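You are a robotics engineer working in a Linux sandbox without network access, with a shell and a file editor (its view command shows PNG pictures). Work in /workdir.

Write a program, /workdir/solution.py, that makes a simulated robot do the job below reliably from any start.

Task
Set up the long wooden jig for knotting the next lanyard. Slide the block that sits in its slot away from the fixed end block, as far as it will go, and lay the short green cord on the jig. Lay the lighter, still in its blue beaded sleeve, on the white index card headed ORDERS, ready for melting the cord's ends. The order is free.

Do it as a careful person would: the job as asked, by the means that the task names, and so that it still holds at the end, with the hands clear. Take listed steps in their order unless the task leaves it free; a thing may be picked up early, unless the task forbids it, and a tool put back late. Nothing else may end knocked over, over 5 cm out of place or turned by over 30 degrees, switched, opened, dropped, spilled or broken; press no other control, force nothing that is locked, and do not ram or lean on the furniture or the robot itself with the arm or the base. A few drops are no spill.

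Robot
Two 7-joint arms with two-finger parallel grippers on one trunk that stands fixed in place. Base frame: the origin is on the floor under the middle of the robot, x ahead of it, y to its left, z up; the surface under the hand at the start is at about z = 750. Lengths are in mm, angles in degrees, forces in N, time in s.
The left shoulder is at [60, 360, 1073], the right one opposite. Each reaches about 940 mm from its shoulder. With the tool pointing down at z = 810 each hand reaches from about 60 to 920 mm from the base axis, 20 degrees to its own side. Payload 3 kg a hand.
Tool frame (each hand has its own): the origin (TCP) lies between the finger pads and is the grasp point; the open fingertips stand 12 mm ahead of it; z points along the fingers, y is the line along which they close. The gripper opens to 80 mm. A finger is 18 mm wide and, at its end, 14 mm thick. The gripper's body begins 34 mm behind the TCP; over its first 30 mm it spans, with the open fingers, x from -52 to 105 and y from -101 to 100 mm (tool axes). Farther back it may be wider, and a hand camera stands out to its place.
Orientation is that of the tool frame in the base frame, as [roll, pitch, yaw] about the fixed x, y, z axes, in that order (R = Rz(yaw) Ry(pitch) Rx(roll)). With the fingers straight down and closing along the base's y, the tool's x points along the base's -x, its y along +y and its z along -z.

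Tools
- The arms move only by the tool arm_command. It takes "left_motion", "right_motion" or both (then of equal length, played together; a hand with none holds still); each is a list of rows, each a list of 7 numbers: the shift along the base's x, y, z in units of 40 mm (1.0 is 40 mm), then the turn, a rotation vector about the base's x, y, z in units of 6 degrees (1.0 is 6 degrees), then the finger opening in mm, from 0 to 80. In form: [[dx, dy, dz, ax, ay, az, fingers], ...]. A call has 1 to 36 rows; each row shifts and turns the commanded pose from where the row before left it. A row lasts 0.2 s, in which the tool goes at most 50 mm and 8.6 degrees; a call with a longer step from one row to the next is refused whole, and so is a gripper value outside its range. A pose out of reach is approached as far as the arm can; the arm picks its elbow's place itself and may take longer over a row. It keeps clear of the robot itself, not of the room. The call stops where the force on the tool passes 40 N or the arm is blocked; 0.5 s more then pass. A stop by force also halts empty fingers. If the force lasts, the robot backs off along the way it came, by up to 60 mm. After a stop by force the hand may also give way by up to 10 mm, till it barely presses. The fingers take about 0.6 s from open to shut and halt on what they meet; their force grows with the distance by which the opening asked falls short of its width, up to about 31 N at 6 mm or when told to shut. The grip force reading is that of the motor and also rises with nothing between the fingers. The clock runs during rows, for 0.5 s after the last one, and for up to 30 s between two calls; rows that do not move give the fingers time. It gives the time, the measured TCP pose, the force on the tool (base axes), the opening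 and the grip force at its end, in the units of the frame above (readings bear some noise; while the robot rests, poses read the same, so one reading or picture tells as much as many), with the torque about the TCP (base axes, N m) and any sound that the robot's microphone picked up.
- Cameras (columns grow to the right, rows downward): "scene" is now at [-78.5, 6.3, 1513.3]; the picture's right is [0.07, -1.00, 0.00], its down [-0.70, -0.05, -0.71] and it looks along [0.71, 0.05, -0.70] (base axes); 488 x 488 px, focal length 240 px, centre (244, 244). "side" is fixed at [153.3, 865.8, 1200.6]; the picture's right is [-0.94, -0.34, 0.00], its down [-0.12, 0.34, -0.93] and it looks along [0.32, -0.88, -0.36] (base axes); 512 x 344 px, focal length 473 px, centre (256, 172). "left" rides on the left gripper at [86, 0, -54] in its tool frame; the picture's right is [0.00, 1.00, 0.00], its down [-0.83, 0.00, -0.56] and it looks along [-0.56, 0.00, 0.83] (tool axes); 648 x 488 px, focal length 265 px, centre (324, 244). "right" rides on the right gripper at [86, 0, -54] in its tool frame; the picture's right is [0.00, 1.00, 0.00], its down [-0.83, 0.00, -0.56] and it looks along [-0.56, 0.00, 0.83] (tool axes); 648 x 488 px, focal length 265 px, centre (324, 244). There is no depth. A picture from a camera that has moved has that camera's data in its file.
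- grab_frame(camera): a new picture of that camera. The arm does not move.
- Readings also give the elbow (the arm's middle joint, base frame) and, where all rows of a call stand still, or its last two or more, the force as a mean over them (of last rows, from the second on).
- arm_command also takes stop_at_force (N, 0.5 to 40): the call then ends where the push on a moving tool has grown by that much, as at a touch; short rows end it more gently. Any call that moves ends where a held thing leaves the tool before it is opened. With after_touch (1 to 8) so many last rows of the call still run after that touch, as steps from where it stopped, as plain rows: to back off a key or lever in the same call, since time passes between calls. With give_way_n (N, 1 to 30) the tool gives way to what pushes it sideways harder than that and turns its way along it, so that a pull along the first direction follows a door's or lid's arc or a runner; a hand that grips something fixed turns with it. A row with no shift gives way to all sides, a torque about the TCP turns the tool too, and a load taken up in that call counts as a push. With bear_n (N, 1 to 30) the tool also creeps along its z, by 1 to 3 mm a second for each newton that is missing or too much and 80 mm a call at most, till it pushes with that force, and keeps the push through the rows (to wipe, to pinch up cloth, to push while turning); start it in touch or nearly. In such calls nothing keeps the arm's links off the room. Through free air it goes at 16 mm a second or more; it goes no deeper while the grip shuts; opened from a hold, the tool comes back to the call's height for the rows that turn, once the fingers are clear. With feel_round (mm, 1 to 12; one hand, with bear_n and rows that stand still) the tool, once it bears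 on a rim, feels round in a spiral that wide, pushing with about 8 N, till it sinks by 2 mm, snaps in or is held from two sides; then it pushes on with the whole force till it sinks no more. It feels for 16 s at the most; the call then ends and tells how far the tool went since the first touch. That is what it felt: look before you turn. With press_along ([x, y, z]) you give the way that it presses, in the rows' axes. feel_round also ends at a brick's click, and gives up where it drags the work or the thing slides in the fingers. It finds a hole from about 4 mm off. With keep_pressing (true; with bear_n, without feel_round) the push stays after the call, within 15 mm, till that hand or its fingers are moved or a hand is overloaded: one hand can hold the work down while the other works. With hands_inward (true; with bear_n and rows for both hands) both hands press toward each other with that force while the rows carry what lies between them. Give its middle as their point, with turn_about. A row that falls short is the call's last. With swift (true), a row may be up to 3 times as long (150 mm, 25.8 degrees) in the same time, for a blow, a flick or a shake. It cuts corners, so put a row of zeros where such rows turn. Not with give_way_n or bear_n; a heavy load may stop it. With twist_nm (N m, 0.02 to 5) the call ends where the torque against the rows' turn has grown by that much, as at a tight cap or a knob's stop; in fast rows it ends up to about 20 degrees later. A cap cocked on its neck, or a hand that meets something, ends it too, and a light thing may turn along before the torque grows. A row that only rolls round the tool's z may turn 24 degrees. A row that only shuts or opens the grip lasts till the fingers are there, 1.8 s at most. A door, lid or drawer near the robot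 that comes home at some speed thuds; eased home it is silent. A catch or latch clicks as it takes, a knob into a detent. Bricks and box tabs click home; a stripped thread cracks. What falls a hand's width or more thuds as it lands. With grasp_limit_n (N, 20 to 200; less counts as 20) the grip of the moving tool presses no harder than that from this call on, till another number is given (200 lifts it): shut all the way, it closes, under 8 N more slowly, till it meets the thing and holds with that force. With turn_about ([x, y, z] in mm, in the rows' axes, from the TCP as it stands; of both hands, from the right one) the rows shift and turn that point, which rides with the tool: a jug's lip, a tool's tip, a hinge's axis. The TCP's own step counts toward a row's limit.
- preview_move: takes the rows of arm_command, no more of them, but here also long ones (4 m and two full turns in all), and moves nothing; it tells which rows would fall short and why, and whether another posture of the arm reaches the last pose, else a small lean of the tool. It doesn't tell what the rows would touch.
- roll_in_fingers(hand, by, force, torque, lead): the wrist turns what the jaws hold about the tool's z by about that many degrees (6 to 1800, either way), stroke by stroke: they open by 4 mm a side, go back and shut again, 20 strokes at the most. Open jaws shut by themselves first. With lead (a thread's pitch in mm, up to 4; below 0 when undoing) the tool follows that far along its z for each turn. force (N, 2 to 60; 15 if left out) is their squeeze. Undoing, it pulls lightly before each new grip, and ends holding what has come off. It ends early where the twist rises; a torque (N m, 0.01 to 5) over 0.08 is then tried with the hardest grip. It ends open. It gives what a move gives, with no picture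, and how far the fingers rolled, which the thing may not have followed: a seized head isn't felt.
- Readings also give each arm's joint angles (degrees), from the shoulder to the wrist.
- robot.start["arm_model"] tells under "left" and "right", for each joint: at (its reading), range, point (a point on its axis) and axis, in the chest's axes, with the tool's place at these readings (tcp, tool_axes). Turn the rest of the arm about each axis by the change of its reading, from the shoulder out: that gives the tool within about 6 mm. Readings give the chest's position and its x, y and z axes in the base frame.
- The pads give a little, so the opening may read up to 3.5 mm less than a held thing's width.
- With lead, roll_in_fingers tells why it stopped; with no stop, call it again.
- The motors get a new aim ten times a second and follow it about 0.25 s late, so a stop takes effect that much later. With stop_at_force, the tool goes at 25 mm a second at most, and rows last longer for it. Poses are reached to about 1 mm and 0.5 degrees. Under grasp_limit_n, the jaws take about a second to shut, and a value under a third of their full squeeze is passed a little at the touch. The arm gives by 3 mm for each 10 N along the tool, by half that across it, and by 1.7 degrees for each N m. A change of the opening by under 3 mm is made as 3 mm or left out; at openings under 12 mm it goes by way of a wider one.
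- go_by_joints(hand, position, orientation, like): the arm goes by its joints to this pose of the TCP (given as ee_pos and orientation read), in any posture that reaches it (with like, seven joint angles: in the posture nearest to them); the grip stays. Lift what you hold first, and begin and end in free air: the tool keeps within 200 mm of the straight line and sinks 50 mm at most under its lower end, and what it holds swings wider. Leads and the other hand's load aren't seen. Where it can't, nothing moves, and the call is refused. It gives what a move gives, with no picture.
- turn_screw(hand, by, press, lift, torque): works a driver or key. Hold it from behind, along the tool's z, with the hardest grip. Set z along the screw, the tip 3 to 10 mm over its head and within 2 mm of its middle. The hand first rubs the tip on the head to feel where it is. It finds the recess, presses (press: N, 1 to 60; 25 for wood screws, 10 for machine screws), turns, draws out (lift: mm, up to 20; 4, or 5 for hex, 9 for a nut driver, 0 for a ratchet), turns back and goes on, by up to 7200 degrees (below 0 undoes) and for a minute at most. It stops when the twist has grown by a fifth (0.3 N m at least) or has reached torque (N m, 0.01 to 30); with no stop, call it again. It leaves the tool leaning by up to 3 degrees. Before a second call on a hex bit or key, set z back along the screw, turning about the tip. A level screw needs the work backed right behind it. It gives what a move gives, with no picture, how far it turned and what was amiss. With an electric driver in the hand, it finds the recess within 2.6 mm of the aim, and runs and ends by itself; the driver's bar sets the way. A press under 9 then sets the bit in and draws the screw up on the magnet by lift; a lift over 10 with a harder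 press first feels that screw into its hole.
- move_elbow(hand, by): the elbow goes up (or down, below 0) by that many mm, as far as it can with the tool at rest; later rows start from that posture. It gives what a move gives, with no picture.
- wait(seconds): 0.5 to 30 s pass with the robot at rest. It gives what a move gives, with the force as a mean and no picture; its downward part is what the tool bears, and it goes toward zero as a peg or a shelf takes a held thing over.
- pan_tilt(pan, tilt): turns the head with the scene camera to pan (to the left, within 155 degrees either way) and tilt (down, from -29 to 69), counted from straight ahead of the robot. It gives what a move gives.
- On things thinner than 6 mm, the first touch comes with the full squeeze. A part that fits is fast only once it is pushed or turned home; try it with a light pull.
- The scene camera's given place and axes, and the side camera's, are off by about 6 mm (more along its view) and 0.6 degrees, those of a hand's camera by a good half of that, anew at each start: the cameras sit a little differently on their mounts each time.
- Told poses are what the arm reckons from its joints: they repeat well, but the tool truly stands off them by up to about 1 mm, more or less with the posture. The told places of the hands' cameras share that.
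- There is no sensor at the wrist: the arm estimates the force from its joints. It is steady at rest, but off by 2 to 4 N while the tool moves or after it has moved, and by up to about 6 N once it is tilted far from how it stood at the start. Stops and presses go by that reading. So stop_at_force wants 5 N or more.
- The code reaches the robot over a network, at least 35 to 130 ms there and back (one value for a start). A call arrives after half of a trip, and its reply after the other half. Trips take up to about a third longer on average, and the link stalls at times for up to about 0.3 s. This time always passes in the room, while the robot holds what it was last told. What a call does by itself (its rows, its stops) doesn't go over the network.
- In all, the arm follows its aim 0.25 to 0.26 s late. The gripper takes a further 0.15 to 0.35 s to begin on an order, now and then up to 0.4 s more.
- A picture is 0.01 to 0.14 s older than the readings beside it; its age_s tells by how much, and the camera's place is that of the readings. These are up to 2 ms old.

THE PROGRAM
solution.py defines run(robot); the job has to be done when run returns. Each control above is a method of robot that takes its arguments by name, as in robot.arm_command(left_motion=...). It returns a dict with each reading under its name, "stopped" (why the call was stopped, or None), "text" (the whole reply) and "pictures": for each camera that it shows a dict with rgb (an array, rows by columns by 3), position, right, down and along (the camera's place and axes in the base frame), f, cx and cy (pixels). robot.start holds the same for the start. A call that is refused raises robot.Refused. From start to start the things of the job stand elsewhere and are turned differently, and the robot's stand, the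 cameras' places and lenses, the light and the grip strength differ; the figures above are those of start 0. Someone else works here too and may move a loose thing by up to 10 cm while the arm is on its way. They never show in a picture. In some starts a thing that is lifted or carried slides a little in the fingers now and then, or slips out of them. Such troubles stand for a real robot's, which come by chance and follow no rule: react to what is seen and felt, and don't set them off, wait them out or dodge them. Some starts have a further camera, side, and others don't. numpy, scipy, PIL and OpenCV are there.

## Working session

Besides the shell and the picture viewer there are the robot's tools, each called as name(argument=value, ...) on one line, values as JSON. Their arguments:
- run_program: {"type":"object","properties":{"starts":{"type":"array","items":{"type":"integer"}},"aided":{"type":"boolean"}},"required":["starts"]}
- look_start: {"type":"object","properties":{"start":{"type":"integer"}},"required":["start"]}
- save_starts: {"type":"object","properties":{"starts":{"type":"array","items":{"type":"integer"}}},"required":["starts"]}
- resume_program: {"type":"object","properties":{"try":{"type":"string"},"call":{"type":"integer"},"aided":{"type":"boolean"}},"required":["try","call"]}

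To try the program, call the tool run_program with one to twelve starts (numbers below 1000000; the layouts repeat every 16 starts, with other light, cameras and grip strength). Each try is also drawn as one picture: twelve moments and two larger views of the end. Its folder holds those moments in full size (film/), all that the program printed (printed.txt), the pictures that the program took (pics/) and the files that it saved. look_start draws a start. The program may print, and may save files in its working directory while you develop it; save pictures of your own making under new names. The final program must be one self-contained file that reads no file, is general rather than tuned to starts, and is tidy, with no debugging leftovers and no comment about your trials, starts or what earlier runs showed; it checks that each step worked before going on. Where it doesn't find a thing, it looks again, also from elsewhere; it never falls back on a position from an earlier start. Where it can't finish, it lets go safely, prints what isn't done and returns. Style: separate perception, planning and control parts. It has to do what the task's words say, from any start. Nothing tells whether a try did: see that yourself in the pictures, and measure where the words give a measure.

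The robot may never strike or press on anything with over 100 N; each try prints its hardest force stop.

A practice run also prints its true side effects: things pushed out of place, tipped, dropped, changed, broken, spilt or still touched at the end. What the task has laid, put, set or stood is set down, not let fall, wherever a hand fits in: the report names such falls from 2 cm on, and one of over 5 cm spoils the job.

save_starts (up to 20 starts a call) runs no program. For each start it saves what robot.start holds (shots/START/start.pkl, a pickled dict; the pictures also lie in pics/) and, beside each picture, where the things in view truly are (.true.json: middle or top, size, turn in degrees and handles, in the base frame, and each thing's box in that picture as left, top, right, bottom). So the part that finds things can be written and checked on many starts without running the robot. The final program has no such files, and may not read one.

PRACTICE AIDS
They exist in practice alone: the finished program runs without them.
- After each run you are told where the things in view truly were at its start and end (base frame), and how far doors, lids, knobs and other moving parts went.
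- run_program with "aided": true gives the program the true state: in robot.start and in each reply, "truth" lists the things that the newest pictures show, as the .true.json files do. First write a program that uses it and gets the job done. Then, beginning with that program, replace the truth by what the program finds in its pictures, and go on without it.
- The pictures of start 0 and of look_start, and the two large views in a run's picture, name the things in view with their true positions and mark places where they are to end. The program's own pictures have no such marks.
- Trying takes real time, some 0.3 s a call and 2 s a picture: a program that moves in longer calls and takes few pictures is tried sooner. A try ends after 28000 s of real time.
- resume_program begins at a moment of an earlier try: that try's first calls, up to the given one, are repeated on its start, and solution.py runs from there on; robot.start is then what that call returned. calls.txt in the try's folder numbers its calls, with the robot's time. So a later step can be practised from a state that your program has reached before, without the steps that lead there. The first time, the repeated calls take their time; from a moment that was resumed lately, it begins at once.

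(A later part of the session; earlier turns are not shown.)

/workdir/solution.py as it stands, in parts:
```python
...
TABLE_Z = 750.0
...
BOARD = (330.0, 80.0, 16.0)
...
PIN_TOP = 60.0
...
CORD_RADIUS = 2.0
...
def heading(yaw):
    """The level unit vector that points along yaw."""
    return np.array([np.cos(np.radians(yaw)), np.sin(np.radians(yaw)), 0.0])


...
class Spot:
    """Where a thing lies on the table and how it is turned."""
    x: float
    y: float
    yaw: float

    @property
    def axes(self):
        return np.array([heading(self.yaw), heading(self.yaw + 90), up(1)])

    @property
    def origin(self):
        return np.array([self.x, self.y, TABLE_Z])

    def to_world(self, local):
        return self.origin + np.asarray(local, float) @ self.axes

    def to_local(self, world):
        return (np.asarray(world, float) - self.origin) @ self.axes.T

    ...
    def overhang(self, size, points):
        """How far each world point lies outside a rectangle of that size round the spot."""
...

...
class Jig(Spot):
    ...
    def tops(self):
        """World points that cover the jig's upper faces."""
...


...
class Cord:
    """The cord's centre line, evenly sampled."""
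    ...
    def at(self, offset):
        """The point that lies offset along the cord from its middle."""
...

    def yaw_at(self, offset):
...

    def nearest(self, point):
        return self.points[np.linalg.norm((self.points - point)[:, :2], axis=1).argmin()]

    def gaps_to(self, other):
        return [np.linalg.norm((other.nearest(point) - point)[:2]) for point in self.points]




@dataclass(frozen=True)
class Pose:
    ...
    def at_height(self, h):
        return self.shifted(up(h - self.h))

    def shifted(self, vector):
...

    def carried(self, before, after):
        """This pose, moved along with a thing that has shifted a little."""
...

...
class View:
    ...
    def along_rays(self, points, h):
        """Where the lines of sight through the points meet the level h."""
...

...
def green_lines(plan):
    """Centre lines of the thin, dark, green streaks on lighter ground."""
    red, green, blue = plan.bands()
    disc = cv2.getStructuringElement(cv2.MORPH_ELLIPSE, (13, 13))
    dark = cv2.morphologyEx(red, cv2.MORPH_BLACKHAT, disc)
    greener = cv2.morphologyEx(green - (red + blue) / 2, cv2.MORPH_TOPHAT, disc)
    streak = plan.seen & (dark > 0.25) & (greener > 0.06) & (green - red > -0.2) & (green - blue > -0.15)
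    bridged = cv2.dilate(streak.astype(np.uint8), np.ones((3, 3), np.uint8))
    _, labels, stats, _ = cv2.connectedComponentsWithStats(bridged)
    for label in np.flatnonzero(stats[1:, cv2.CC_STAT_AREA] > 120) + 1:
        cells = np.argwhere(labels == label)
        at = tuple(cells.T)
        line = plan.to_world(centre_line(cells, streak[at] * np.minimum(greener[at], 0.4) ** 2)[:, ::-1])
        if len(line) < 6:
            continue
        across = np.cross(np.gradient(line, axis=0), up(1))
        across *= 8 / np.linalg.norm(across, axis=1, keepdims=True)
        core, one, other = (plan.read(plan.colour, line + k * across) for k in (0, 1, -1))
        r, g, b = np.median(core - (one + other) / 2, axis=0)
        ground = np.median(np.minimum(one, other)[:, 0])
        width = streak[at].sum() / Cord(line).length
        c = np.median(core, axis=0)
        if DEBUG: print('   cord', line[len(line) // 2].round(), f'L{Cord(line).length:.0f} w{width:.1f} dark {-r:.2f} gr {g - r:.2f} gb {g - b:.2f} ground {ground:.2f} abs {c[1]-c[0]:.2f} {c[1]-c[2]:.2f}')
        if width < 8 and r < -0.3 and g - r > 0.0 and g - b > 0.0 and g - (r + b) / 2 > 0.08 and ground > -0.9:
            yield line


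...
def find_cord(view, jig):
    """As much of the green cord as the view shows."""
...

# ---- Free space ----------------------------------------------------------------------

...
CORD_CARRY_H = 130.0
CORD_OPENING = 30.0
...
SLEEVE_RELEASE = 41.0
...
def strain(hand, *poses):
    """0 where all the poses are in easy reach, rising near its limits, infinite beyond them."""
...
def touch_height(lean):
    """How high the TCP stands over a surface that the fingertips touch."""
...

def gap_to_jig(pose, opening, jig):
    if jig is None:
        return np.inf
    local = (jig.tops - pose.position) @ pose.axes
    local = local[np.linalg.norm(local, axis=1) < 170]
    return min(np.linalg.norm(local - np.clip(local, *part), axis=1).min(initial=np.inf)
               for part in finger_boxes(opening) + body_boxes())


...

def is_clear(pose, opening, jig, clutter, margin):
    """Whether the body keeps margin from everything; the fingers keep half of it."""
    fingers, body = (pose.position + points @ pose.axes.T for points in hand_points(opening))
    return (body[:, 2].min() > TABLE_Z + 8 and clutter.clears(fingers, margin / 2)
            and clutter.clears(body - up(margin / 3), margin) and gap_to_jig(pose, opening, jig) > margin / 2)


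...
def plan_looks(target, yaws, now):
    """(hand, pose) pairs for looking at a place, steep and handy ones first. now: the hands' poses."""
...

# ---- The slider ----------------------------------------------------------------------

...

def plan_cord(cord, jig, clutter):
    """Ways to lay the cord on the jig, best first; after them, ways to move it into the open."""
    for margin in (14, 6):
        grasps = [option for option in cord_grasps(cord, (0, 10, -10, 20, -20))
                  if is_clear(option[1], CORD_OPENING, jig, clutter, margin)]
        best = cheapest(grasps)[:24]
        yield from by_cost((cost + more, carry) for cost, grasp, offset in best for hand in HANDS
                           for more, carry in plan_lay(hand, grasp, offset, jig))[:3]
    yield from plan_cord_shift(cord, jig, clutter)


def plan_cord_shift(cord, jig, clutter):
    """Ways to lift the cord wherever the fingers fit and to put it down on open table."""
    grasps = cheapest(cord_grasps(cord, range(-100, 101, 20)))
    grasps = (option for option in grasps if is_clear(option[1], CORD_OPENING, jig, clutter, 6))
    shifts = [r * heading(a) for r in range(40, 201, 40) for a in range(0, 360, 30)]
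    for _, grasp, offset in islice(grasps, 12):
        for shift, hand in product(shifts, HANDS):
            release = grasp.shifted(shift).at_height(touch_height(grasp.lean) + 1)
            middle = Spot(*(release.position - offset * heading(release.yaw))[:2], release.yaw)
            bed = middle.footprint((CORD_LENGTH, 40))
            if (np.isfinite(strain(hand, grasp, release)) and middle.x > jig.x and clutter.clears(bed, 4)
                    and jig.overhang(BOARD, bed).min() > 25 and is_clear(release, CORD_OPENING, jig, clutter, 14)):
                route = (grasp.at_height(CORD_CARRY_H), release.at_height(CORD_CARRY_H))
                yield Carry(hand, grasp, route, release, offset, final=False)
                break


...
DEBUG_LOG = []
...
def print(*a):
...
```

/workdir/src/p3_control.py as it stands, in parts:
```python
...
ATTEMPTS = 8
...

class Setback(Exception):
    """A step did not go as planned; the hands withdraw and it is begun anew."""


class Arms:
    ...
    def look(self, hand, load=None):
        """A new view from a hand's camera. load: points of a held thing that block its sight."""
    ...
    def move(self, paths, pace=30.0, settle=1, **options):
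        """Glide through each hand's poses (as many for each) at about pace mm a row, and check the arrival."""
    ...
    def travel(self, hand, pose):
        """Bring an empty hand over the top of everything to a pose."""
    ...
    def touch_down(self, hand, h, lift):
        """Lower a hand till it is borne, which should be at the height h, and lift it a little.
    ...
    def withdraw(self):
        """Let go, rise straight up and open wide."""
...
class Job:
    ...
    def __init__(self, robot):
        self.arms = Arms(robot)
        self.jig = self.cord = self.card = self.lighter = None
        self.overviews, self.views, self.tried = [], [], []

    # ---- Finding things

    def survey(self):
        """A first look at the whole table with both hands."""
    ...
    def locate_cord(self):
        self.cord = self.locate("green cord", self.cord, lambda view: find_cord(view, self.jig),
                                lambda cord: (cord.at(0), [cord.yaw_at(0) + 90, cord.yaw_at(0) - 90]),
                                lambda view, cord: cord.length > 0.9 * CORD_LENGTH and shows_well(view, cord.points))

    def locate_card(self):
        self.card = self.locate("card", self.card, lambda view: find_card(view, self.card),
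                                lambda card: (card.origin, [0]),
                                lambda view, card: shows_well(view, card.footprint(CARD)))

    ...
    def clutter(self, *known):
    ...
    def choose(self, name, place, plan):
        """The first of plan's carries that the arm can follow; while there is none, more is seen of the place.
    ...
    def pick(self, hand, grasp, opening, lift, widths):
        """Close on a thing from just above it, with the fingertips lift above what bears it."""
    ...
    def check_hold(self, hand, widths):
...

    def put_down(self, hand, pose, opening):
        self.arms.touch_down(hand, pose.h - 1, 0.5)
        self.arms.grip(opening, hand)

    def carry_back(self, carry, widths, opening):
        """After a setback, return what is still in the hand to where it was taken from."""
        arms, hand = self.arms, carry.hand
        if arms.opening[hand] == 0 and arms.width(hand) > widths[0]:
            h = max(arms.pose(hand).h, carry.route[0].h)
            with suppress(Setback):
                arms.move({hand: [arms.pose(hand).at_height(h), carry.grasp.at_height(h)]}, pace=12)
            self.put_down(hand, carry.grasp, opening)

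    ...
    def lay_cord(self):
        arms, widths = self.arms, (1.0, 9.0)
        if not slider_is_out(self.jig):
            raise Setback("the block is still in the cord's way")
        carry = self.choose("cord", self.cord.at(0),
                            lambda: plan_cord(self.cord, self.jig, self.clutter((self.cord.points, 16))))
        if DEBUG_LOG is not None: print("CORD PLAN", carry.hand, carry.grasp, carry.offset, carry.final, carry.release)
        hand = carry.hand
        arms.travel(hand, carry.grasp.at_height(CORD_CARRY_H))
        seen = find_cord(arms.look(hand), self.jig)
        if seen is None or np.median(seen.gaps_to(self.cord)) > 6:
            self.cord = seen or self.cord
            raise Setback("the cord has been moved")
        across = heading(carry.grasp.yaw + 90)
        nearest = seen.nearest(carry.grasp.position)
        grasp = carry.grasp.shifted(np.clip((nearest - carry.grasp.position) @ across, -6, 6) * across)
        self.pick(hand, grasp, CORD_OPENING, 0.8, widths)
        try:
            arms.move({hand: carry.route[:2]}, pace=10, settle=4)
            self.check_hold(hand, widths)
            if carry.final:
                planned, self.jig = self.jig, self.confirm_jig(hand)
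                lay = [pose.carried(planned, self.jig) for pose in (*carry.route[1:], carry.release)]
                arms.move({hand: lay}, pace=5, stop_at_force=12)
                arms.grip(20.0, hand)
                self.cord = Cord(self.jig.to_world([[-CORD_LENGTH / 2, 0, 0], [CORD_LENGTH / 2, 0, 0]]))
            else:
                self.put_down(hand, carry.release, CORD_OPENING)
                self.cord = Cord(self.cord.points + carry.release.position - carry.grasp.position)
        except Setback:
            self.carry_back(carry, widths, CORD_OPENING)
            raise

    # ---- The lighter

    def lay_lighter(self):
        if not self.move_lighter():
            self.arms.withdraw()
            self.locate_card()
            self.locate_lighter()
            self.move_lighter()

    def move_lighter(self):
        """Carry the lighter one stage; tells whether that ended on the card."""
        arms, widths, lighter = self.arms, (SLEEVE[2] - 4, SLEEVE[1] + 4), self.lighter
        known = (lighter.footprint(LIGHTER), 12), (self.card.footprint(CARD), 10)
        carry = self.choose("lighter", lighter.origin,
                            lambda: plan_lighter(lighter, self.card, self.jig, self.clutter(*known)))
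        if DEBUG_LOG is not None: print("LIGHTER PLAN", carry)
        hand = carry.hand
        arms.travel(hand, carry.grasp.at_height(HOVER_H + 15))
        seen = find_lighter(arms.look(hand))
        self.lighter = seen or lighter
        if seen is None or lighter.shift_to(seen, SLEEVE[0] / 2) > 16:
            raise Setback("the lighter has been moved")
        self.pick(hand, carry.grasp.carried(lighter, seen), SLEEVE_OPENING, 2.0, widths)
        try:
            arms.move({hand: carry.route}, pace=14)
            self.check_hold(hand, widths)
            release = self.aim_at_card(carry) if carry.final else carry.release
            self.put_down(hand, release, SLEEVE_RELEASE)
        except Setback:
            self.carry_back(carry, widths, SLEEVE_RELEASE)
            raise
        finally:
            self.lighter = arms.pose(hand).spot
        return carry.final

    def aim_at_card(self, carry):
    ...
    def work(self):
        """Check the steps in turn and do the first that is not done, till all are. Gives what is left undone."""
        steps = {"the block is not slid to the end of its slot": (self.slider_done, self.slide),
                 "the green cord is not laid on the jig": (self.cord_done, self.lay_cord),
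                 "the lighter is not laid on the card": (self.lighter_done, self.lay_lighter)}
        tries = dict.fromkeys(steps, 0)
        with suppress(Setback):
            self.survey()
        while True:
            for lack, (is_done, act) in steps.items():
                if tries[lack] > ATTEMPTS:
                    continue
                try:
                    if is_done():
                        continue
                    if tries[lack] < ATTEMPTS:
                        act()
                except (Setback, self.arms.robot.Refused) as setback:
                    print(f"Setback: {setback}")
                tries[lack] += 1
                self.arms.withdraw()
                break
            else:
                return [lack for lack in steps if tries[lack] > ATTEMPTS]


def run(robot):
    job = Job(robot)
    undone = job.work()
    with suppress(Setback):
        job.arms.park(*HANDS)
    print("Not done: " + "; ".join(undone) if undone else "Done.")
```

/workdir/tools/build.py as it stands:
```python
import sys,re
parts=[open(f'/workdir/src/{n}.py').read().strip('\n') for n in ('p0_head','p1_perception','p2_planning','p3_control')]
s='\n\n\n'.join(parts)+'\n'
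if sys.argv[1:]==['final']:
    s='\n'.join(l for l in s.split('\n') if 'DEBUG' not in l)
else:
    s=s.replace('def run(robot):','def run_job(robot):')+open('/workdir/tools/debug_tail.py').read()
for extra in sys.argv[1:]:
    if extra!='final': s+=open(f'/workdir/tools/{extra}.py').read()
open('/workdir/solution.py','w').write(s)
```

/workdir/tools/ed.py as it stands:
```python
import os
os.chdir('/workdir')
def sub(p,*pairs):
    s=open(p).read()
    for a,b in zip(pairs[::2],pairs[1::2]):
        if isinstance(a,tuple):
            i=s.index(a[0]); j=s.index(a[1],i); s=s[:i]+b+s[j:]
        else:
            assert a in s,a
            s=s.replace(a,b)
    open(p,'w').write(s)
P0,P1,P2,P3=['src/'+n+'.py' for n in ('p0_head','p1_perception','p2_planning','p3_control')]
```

View /workdir/pics/m1.png

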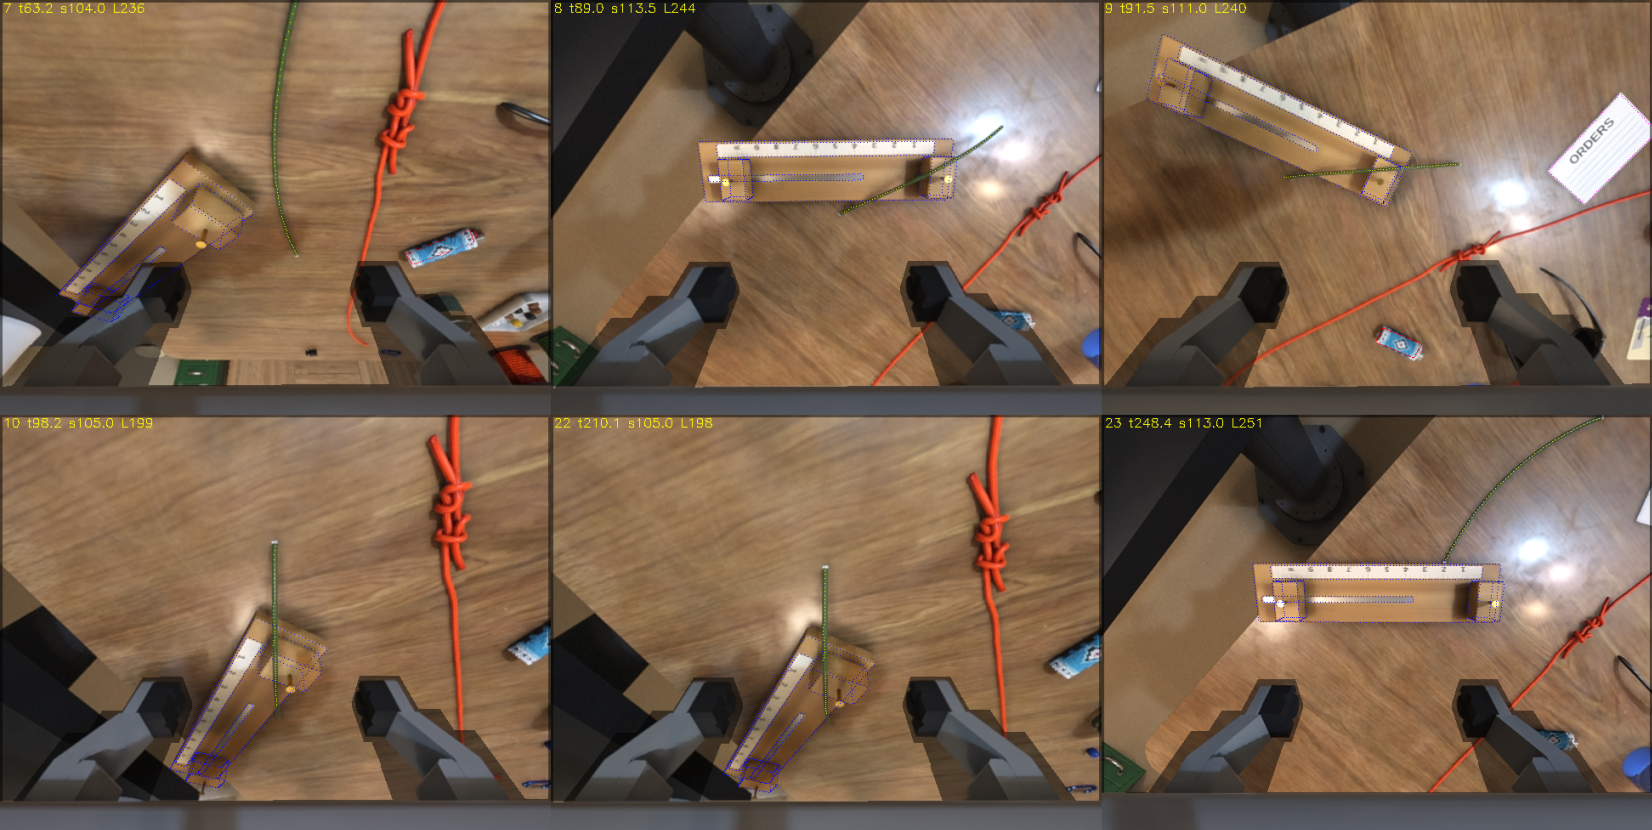

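View /workdir/pics/m2.png

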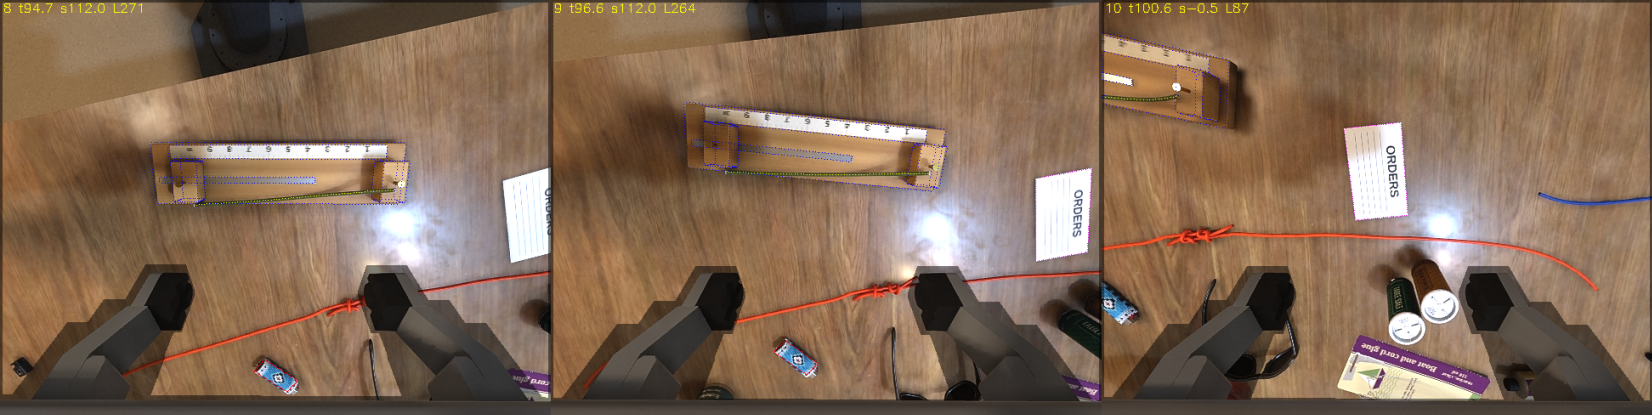

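View /workdir/pics/m3.png

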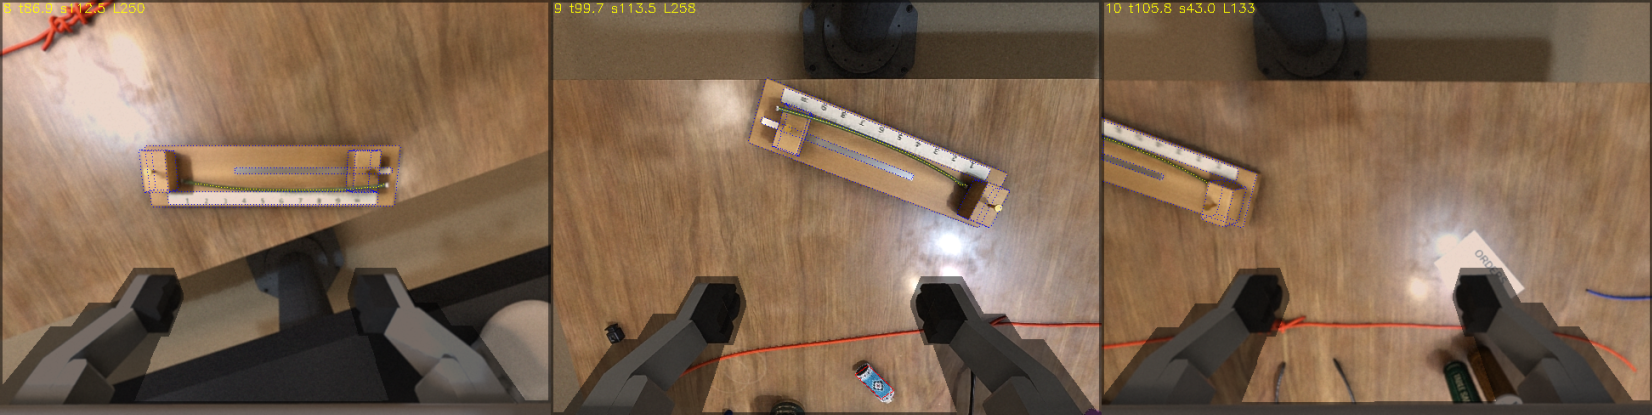

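```bash
cd /workdir/tools && cat > /tmp/e1.py <<'EOF'
from ed import *
sub(P0,
'''    def gaps_to(self, other):
        return [np.linalg.norm((other.nearest(point) - point)[:2]) for point in self.points]




''','''    def gaps_to(self, other):
        """How far each point lies beside the other cord, as seen from above."""
        dense = other.at(np.linspace(-other.length / 2, other.length / 2, 256)).T
        return np.linalg.norm(self.points[:, None, :2] - dense[:, :2], axis=2).min(1)


''')
sub(P1,
'''        c = np.median(core, axis=0)
''','',
''' abs {c[1]-c[0]:.2f} {c[1]-c[2]:.2f}''','',
'''# ---- Free space ---''','''def cord_at_level(view, cord, h):
    """The cord as it would have to lie at the level h to look the same in this view."""
    return Cord(view.along_rays(cord.points, h))


def triangulate_cord(first, second):
    """The cord at its true heights, where the lines of sight of two views meet."""
    one, other = find_cord(first, None), find_cord(second, None)
    if one is None or other is None:
        return None
    levels = np.arange(CORD_RADIUS, PIN_TOP + 10)
    gaps = np.array([cord_at_level(first, one, h).gaps_to(cord_at_level(second, other, h)) for h in levels])
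    met = np.flatnonzero(gaps.min(0) < 1.5)
    if len(met) < len(one.points) / 2:
        return None
    heights = np.interp(np.arange(len(one.points)), met, ndimage.median_filter(levels[gaps.argmin(0)][met], 7))
    return cord_at_level(first, one, ndimage.uniform_filter1d(heights, 5)[:, None])


# ---- Free space ---''')
sub(P2,
'''def gap_to_jig(pose, opening, jig):
    if jig is None:
        return np.inf
    local = (jig.tops - pose.position) @ pose.axes
''','''def gap_to_jig(pose, opening, jig, floor=0.0):
    """The hand's distance from those faces of the jig that lie higher than floor."""
    if jig is None:
        return np.inf
    local = (jig.tops[jig.tops[:, 2] > TABLE_Z + floor] - pose.position) @ pose.axes
''',
'''def is_clear(pose, opening, jig, clutter, margin):''','''def is_clear(pose, opening, jig, clutter, margin, floor=0.0):''',
'''gap_to_jig(pose, opening, jig) > margin / 2)''','''gap_to_jig(pose, opening, jig, floor) > margin / 2)''',
'''# ---- The slider ---''','''def plan_parallax(cord, now):
    """A hand and two poses for it, a step apart across the cord, from which the cord's height shows."""
    for hand, pose in plan_looks(cord.at(0), cord.crossings, now):
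        for step in (100, -70):
            pair = pose, pose.shifted(step * heading(pose.yaw))
            if np.isfinite(strain(hand, *pair)):
                return hand, pair
    return None


# ---- The slider ---''',
'''def plan_cord(cord, jig, clutter):''','''def can_pinch(grasp, jig, clutter, margin):
    """Whether the hand has room at a grasp of the cord; the fingertips may come down on what bears it."""
    return is_clear(grasp, CORD_OPENING, jig, clutter, margin, floor=grasp.h - touch_height(grasp.lean) + 3)


def plan_cord(cord, jig, clutter):''',
'''                  if is_clear(option[1], CORD_OPENING, jig, clutter, margin)]''','''                  if can_pinch(option[1], jig, clutter, margin)]''',
'''if is_clear(option[1], CORD_OPENING, jig, clutter, 6))''','''if can_pinch(option[1], jig, clutter, 6))''')
sub(P0,
'''    def nearest(self, point):''','''    @property
    def crossings(self):
        """The two yaws that point across the cord's middle."""
        return [self.yaw_at(0) + 90, self.yaw_at(0) - 90]

    def nearest(self, point):''')
sub(P3,
'''        self.overviews, self.views, self.tried = [], [], []
''','''        self.overviews, self.views, self.tried = [], [], []
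        self.astray = set()  # the things that have been reached for and not set down as planned
''',
'''lambda cord: (cord.at(0), [cord.yaw_at(0) + 90, cord.yaw_at(0) - 90]),''','''lambda cord: (cord.at(0), cord.crossings),''',
'''    def locate_card(self):''','''    def gauge_cord(self):
        """Measure how high the cord lies, for it may be draped over something."""
        plan = plan_parallax(self.cord, self.arms.poses())
        if plan:
            hand, poses = plan
            views = []
            for pose in poses:
                self.arms.travel(hand, pose)
                views.append(self.arms.look(hand))
            self.cord = triangulate_cord(*views) or self.cord
            if DEBUG_LOG is not None: print("GAUGED", self.cord.length, self.cord.points[::6, 2] - TABLE_Z)

    def locate_card(self):''',
('''        carry = self.choose("cord"''','''        try:
            arms.move({hand: carry.route[:2]}'''),
'''        if "cord" in self.astray or self.jig.overhang(BOARD, self.cord.points).min() < 5:
            self.gauge_cord()
        carry = self.choose("cord", self.cord.at(0),
                            lambda: plan_cord(self.cord, self.jig, self.clutter((self.cord.points, 16))))
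        if DEBUG_LOG is not None: print("CORD PLAN", carry.hand, carry.grasp, carry.offset, carry.final, carry.release)
        hand = carry.hand
        arms.travel(hand, carry.grasp.at_height(CORD_CARRY_H))
        grasp = self.aim_at_cord(hand, carry.grasp)
        self.astray.add("cord")
        self.pick(hand, grasp, CORD_OPENING, 0.8, widths)
''',
'''                arms.move({hand: lay}, pace=5, stop_at_force=12)
''','''                arms.move({hand: lay}, pace=5, stop_at_force=12)
                self.check_hold(hand, widths)
''',
'''            self.carry_back(carry, widths, CORD_OPENING)
            raise
''','''            self.carry_back(carry, widths, CORD_OPENING)
            raise
        self.astray.discard("cord")

    def aim_at_cord(self, hand, grasp):
        """From just above the cord, the grasp moved sideways to where the cord is now seen."""
        view = self.arms.look(hand)
        found = find_cord(view, self.jig)
        level = self.cord.nearest(grasp.position)[2] - TABLE_Z
        seen = found and cord_at_level(view, found, level)
        if seen is None or np.median(seen.gaps_to(cord_at_level(view, self.cord, level))) > 6:
            self.cord = found or self.cord
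            raise Setback("the cord has been moved")
        across = heading(grasp.yaw + 90)
        return grasp.shifted(np.clip((seen.nearest(grasp.position) - grasp.position) @ across, -6, 6) * across)
''',
'''        self.pick(hand, carry.grasp.carried(lighter, seen)''','''        self.astray.add("lighter")
        self.pick(hand, carry.grasp.carried(lighter, seen)''',
'''            self.put_down(hand, release, SLEEVE_RELEASE)
''','''            self.put_down(hand, release, SLEEVE_RELEASE, widths)
''',
'''            self.lighter = arms.pose(hand).spot
        return carry.final''','''            self.lighter = arms.pose(hand).spot
        self.astray.discard("lighter")
        return carry.final''',
'''    def put_down(self, hand, pose, opening):
        self.arms.touch_down(hand, pose.h - 1, 0.5)
''','''    def put_down(self, hand, pose, opening, widths):
        self.arms.touch_down(hand, pose.h - 1, 0.5)
        self.check_hold(hand, widths)
''',
'''            self.put_down(hand, carry.grasp, opening)''','''            self.put_down(hand, carry.grasp, opening, widths)''',
'''self.put_down(hand, carry.release, CORD_OPENING)''','''self.put_down(hand, carry.release, CORD_OPENING, widths)''',
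('''        steps = {"the block is not''','''def run(robot)'''),
'''        steps = {"block": (self.slider_done, self.slide),
                 "cord": (self.cord_done, self.lay_cord),
                 "lighter": (self.lighter_done, self.lay_lighter)}
        tries = dict.fromkeys(steps, 0)
        with suppress(Setback):
            self.survey()
        while True:
            for name, (is_done, act) in steps.items():
                if tries[name] > ATTEMPTS:
                    continue
                try:
                    if is_done() and name not in self.astray:
                        continue
                    if tries[name] < ATTEMPTS:
                        act()
                except (Setback, self.arms.robot.Refused) as setback:
                    print(f"Setback: {setback}")
                tries[name] += 1
                self.arms.withdraw()
                break
            else:
                return [LACKS[name] for name in steps if tries[name] > ATTEMPTS]


''',
'''

class Setback(Exception):''','''
LACKS = {"block": "the block is not slid to the end of its slot",
         "cord": "the green cord is not laid on the jig",
         "lighter": "the lighter is not laid on the card"}


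class Setback(Exception):''')
EOF
cp /tmp/e1.py e1.py && python3 e1.py; rm e1.py; cd .. && sed -n 1,16p src/p3_control.py; python3 tools/build.py inject && python3 -m pyflakes solution.py 2>&1 | head; grep -n "w[0-9.]* q" runs/014_start141/trace.txt | cut -c1-130 | sed -n 14,60p
```

```text
# ======================================================================================
# Control
# ======================================================================================

TOUCH_FORCE = 6.0
ATTEMPTS = 8
EASY_POSTURE = [-9.0, -26.0, 0.0, 158.0, 0.0, 50.0, -9.0]

LACKS = {"block": "the block is not slid to the end of its slot",
         "cord": "the green cord is not laid on the jig",
         "lighter": "the lighter is not laid on the card"}


class Setback(Exception):
    """A step did not go as planned; the hands withdraw and it is begun anew."""

python3.13: No module named pyflakes
14:55.1 left[34] [420.3, 419.5, 985.8] [180.0, 0.1, 180.0] F[-0.7, 0.3, 0.4] w79.8 q[-11, -25, 1, 158, 1, 47, -10]  
16:60.5 right[24] [574.6, -1.2, 879.6] [179.9, -0.3, -85.1] F[0.6, 0.6, -4.0] w80.0 q[15, 30, 21, 109, -15, 44, -50]  
17:62.4 right[3] [575.2, -1.9, 830.5] [-179.8, 0.2, -85.1] F[-0.7, 1.3, -0.7] w30.4 q[16, 35, 19, 110, -18, 38, -49]  
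18:65.3 right[12] [575.0, -1.6, 771.3] [-179.8, 0.2, -85.1] F[-0.4, 2.0, -0.4] w30.4 q[18, 42, 17, 108, -20, 33, -47] {'stop_at_fo
19:67.4 right[9] [574.9, -1.2, 762.7] [-179.9, 0.2, -85.1] F[-0.5, 1.6, 0.0] w30.3 q[18, 43, 16, 107, -21, 33, -47] {'stop_at_forc
20:68.2 right[1] [575.0, -1.1, 763.7] [-179.8, 0.2, -85.1] F[0.5, 2.5, 0.0] w30.4 q[18, 43, 16, 107, -21, 33, -47]  
21:69.8 right[3] [575.0, -1.2, 763.6] [-179.8, 0.2, -85.1] F[0.5, 2.6, 0.0] w3.2 q[18, 43, 16, 107, -21, 33, -47]  
22:77.1 right[34] [411.5, -57.3, 880.1] [179.9, 0.1, -62.9] F[0.6, 0.4, 0.1] w3.2 q[8, 7, 32, 144, -7, 30, -71]  
23:83.4 right[25] [394.0, -66.7, 780.5] [179.9, 0.1, -62.9] F[1.9, 0.1, 0.1] w3.2 q[17, 22, 20, 145, -27, 16, -56] {'stop_at_force
24:84.9 right[3] [394.1, -66.7, 780.5] [179.9, 0.1, -62.9] F[2.0, 0.1, 0.2] w20.3 q[17, 22, 20, 145, -27, 16, -56]  
25:87.3 right[9] [393.5, -67.5, 985.3] [180.0, 0.2, -62.9] F[1.2, 1.1, -1.0] w20.3 q[8, -13, 33, 144, 10, 47, -83]  
26:89.1 right[3] [393.5, -67.2, 984.9] [179.8, 0.0, -62.9] F[0.2, 1.9, -0.5] w80.0 q[8, -13, 33, 144, 10, 47, -83]  
27:93.6 right[20] [427.0, -58.0, 984.7] [-179.9, -22.2, -150.1] F[-0.3, 3.2, -2.3] w80.0 q[1, 8, 38, 121, -1, 74, 11]  
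28:97.5 right[15] [419.8, -419.7, 985.1] [179.9, -0.2, -179.9] F[0.4, 1.0, -1.8] w80.0 q[-21, -26, 12, 158, 7, 48, -15]  
29:100.5 left[12] [613.3, 239.4, 984.8] [179.9, -21.8, -179.9] F[-1.0, 1.7, -0.3] w79.8 q[0, 21, 12, 101, 0, 80, 12]  
30:103.6 left[11] [420.0, 420.1, 984.9] [-179.7, -0.3, 179.8] F[-1.0, 1.0, 0.4] w79.8 q[-10, -25, 1, 158, 1, 47, -10]  
31:107.8 right[18] [724.9, -103.4, 984.7] [-179.9, 0.3, 179.8] F[-0.8, 0.1, -0.7] w80.0 q[1, 36, 27, 83, -17, 65, 31]  
33:112.9 right[15] [775.4, -100.8, 859.8] [179.9, -0.1, -138.1] F[-1.2, 2.1, -0.8] w80.0 q[2, 57, 29, 67, -27, 62, -10]  
34:114.6 right[2] [774.9, -100.4, 830.6] [179.9, 0.1, -139.8] F[1.5, 0.9, -0.8] w52.0 q[2, 60, 28, 67, -28, 59, -8]  
35:117.5 right[12] [775.1, -100.4, 771.4] [179.9, 0.1, -139.8] F[-0.5, -1.4, -0.4] w52.0 q[4, 66, 26, 64, -28, 56, -8] {'stop_at_f
36:119.8 right[9] [775.6, -100.7, 762.5] [-180.0, 0.0, -139.8] F[0.4, -0.2, -0.9] w52.0 q[4, 67, 25, 64, -28, 55, -8] {'stop_at_fo
37:120.6 right[1] [775.4, -99.6, 764.7] [179.9, 0.1, -139.8] F[-0.3, -0.6, -1.1] w52.0 q[4, 67, 25, 64, -28, 55, -8]  
38:122.2 right[3] [775.3, -99.4, 764.6] [179.9, 0.1, -139.8] F[-0.3, -1.0, -1.1] w27.6 q[4, 67, 25, 64, -28, 55, -8]  
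39:125.9 right[16] [620.3, -60.3, 795.7] [179.9, -0.2, -137.9] F[1.7, 1.1, -1.7] w27.6 q[1, 43, 29, 105, -31, 40, 5]  
40:127.6 right[5] [619.9, -60.2, 773.6] [179.9, -0.2, -137.9] F[-0.9, 1.3, -2.1] w27.6 q[2, 46, 27, 105, -32, 38, 6] {'stop_at_for
41:129.6 right[9] [620.2, -60.7, 764.7] [179.9, -0.1, -137.9] F[0.4, 0.7, 0.0] w27.6 q[2, 47, 26, 104, -32, 37, 6] {'stop_at_force
42:130.4 right[1] [620.2, -60.7, 764.7] [179.9, -0.1, -137.9] F[0.2, 0.5, 0.1] w27.6 q[3, 47, 26, 104, -32, 37, 6]  
43:132.1 right[3] [620.2, -60.7, 764.7] [179.9, -0.1, -137.9] F[-0.3, 1.5, -1.0] w40.6 q[3, 47, 26, 104, -32, 37, 6]  
44:134.5 right[9] [619.5, -60.6, 986.2] [179.9, -0.1, -138.0] F[1.7, 0.4, -0.1] w40.6 q[-5, 24, 37, 104, -17, 57, -3]  
45:136.1 right[3] [619.3, -60.4, 985.2] [179.9, -0.1, -137.9] F[1.9, 0.8, 0.3] w79.6 q[-5, 24, 37, 104, -17, 57, -3]  
46:139.8 right[16] [420.5, -419.9, 985.1] [-179.8, 0.3, 179.6] F[-0.1, 1.4, -1.4] w79.6 q[-28, -26, 19, 158, 11, 47, -18]  
47:142.8 left[12] [612.9, 240.2, 984.7] [180.0, -22.0, 180.0] F[-1.4, 1.3, 0.0] w79.8 q[0, 21, 12, 101, 0, 80, 12]  
48:145.6 left[11] [420.9, 420.2, 984.5] [-179.8, -0.2, 179.8] F[-0.9, -0.1, 0.6] w79.8 q[-10, -25, 1, 158, 1, 47, -10]  
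49:149.8 right[18] [658.4, -60.4, 985.7] [-179.9, -22.0, -179.7] F[-1.2, 1.5, -0.4] w79.6 q[2, 45, 34, 69, -13, 91, 33]  
50:155.1 right[17] [420.5, -420.3, 984.8] [179.7, -0.4, 179.9] F[-1.0, 1.2, -1.5] w79.6 q[-29, -26, 20, 158, 12, 48, -19]  
52:160.7 left[25] [618.9, -60.3, 860.8] [-180.0, 0.2, -136.0] F[-2.4, 0.9, 0.8] w79.8 q[20, 43, 21, 90, -19, 50, 92]  
53:162.0 left[3] [620.2, -60.9, 830.3] [-180.0, 0.2, -136.0] F[-1.6, 0.6, 0.7] w51.7 q[20, 46, 20, 89, -20, 48, 92]  
54:164.9 left[12] [619.8, -60.7, 771.4] [-180.0, 0.2, -136.0] F[-2.6, 0.1, 0.1] w51.7 q[22, 52, 18, 88, -21, 43, 92] {'stop_at_for
55:167.1 left[9] [620.6, -60.2, 762.7] [-180.0, 0.2, -136.0] F[-0.9, 1.9, -0.7] w51.7 q[21, 54, 18, 87, -22, 43, 93] {'stop_at_for
56:167.8 left[1] [619.4, -60.6, 764.3] [-180.0, 0.2, -136.0] F[-0.7, 2.2, 0.7] w51.7 q[21, 53, 18, 87, -22, 43, 93]  
57:169.4 left[3] [619.5, -60.5, 764.4] [-180.0, 0.1, -136.0] F[-0.8, 2.5, 1.1] w27.6 q[21, 53, 18, 87, -22, 43, 93]  
58:177.2 left[40] [576.2, 234.5, 796.3] [179.9, 0.2, 138.0] F[-2.1, 0.5, -0.1] w27.6 q[-23, 32, 34, 128, -37, 29, -3]  
59:178.5 left[40] [575.4, 241.1, 795.9] [179.9, 0.2, 136.2] F[-1.2, 1.2, 0.0] w27.6 q[-26, 32, 35, 128, -38, 30, -4]  
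61:179.6 left[2] [573.8, 240.5, 795.9] [179.9, 0.2, 135.7] F[-0.7, 1.0, -0.6] w27.6 q[-26, 32, 35, 129, -38, 29, -4]  
62:181.1 left[5] [574.1, 240.4, 773.3] [179.9, 0.2, 135.7] F[-1.3, 0.6, -0.2] w27.6 q[-23, 35, 32, 128, -41, 28, -2] {'stop_at_for
63:182.7 left[9] [573.8, 240.7, 766.9] [179.9, 0.2, 135.7] F[-1.1, 1.0, 1.2] w27.6 q[-22, 36, 31, 127, -42, 27, -2] {'stop_at_forc
64:183.8 left[6] [573.8, 240.7, 766.9] [179.9, 0.2, 135.7] F[-1.3, 1.0, 1.6] w27.6 q[-22, 36, 31, 127, -42, 27, -2] {'stop_at_forc
```

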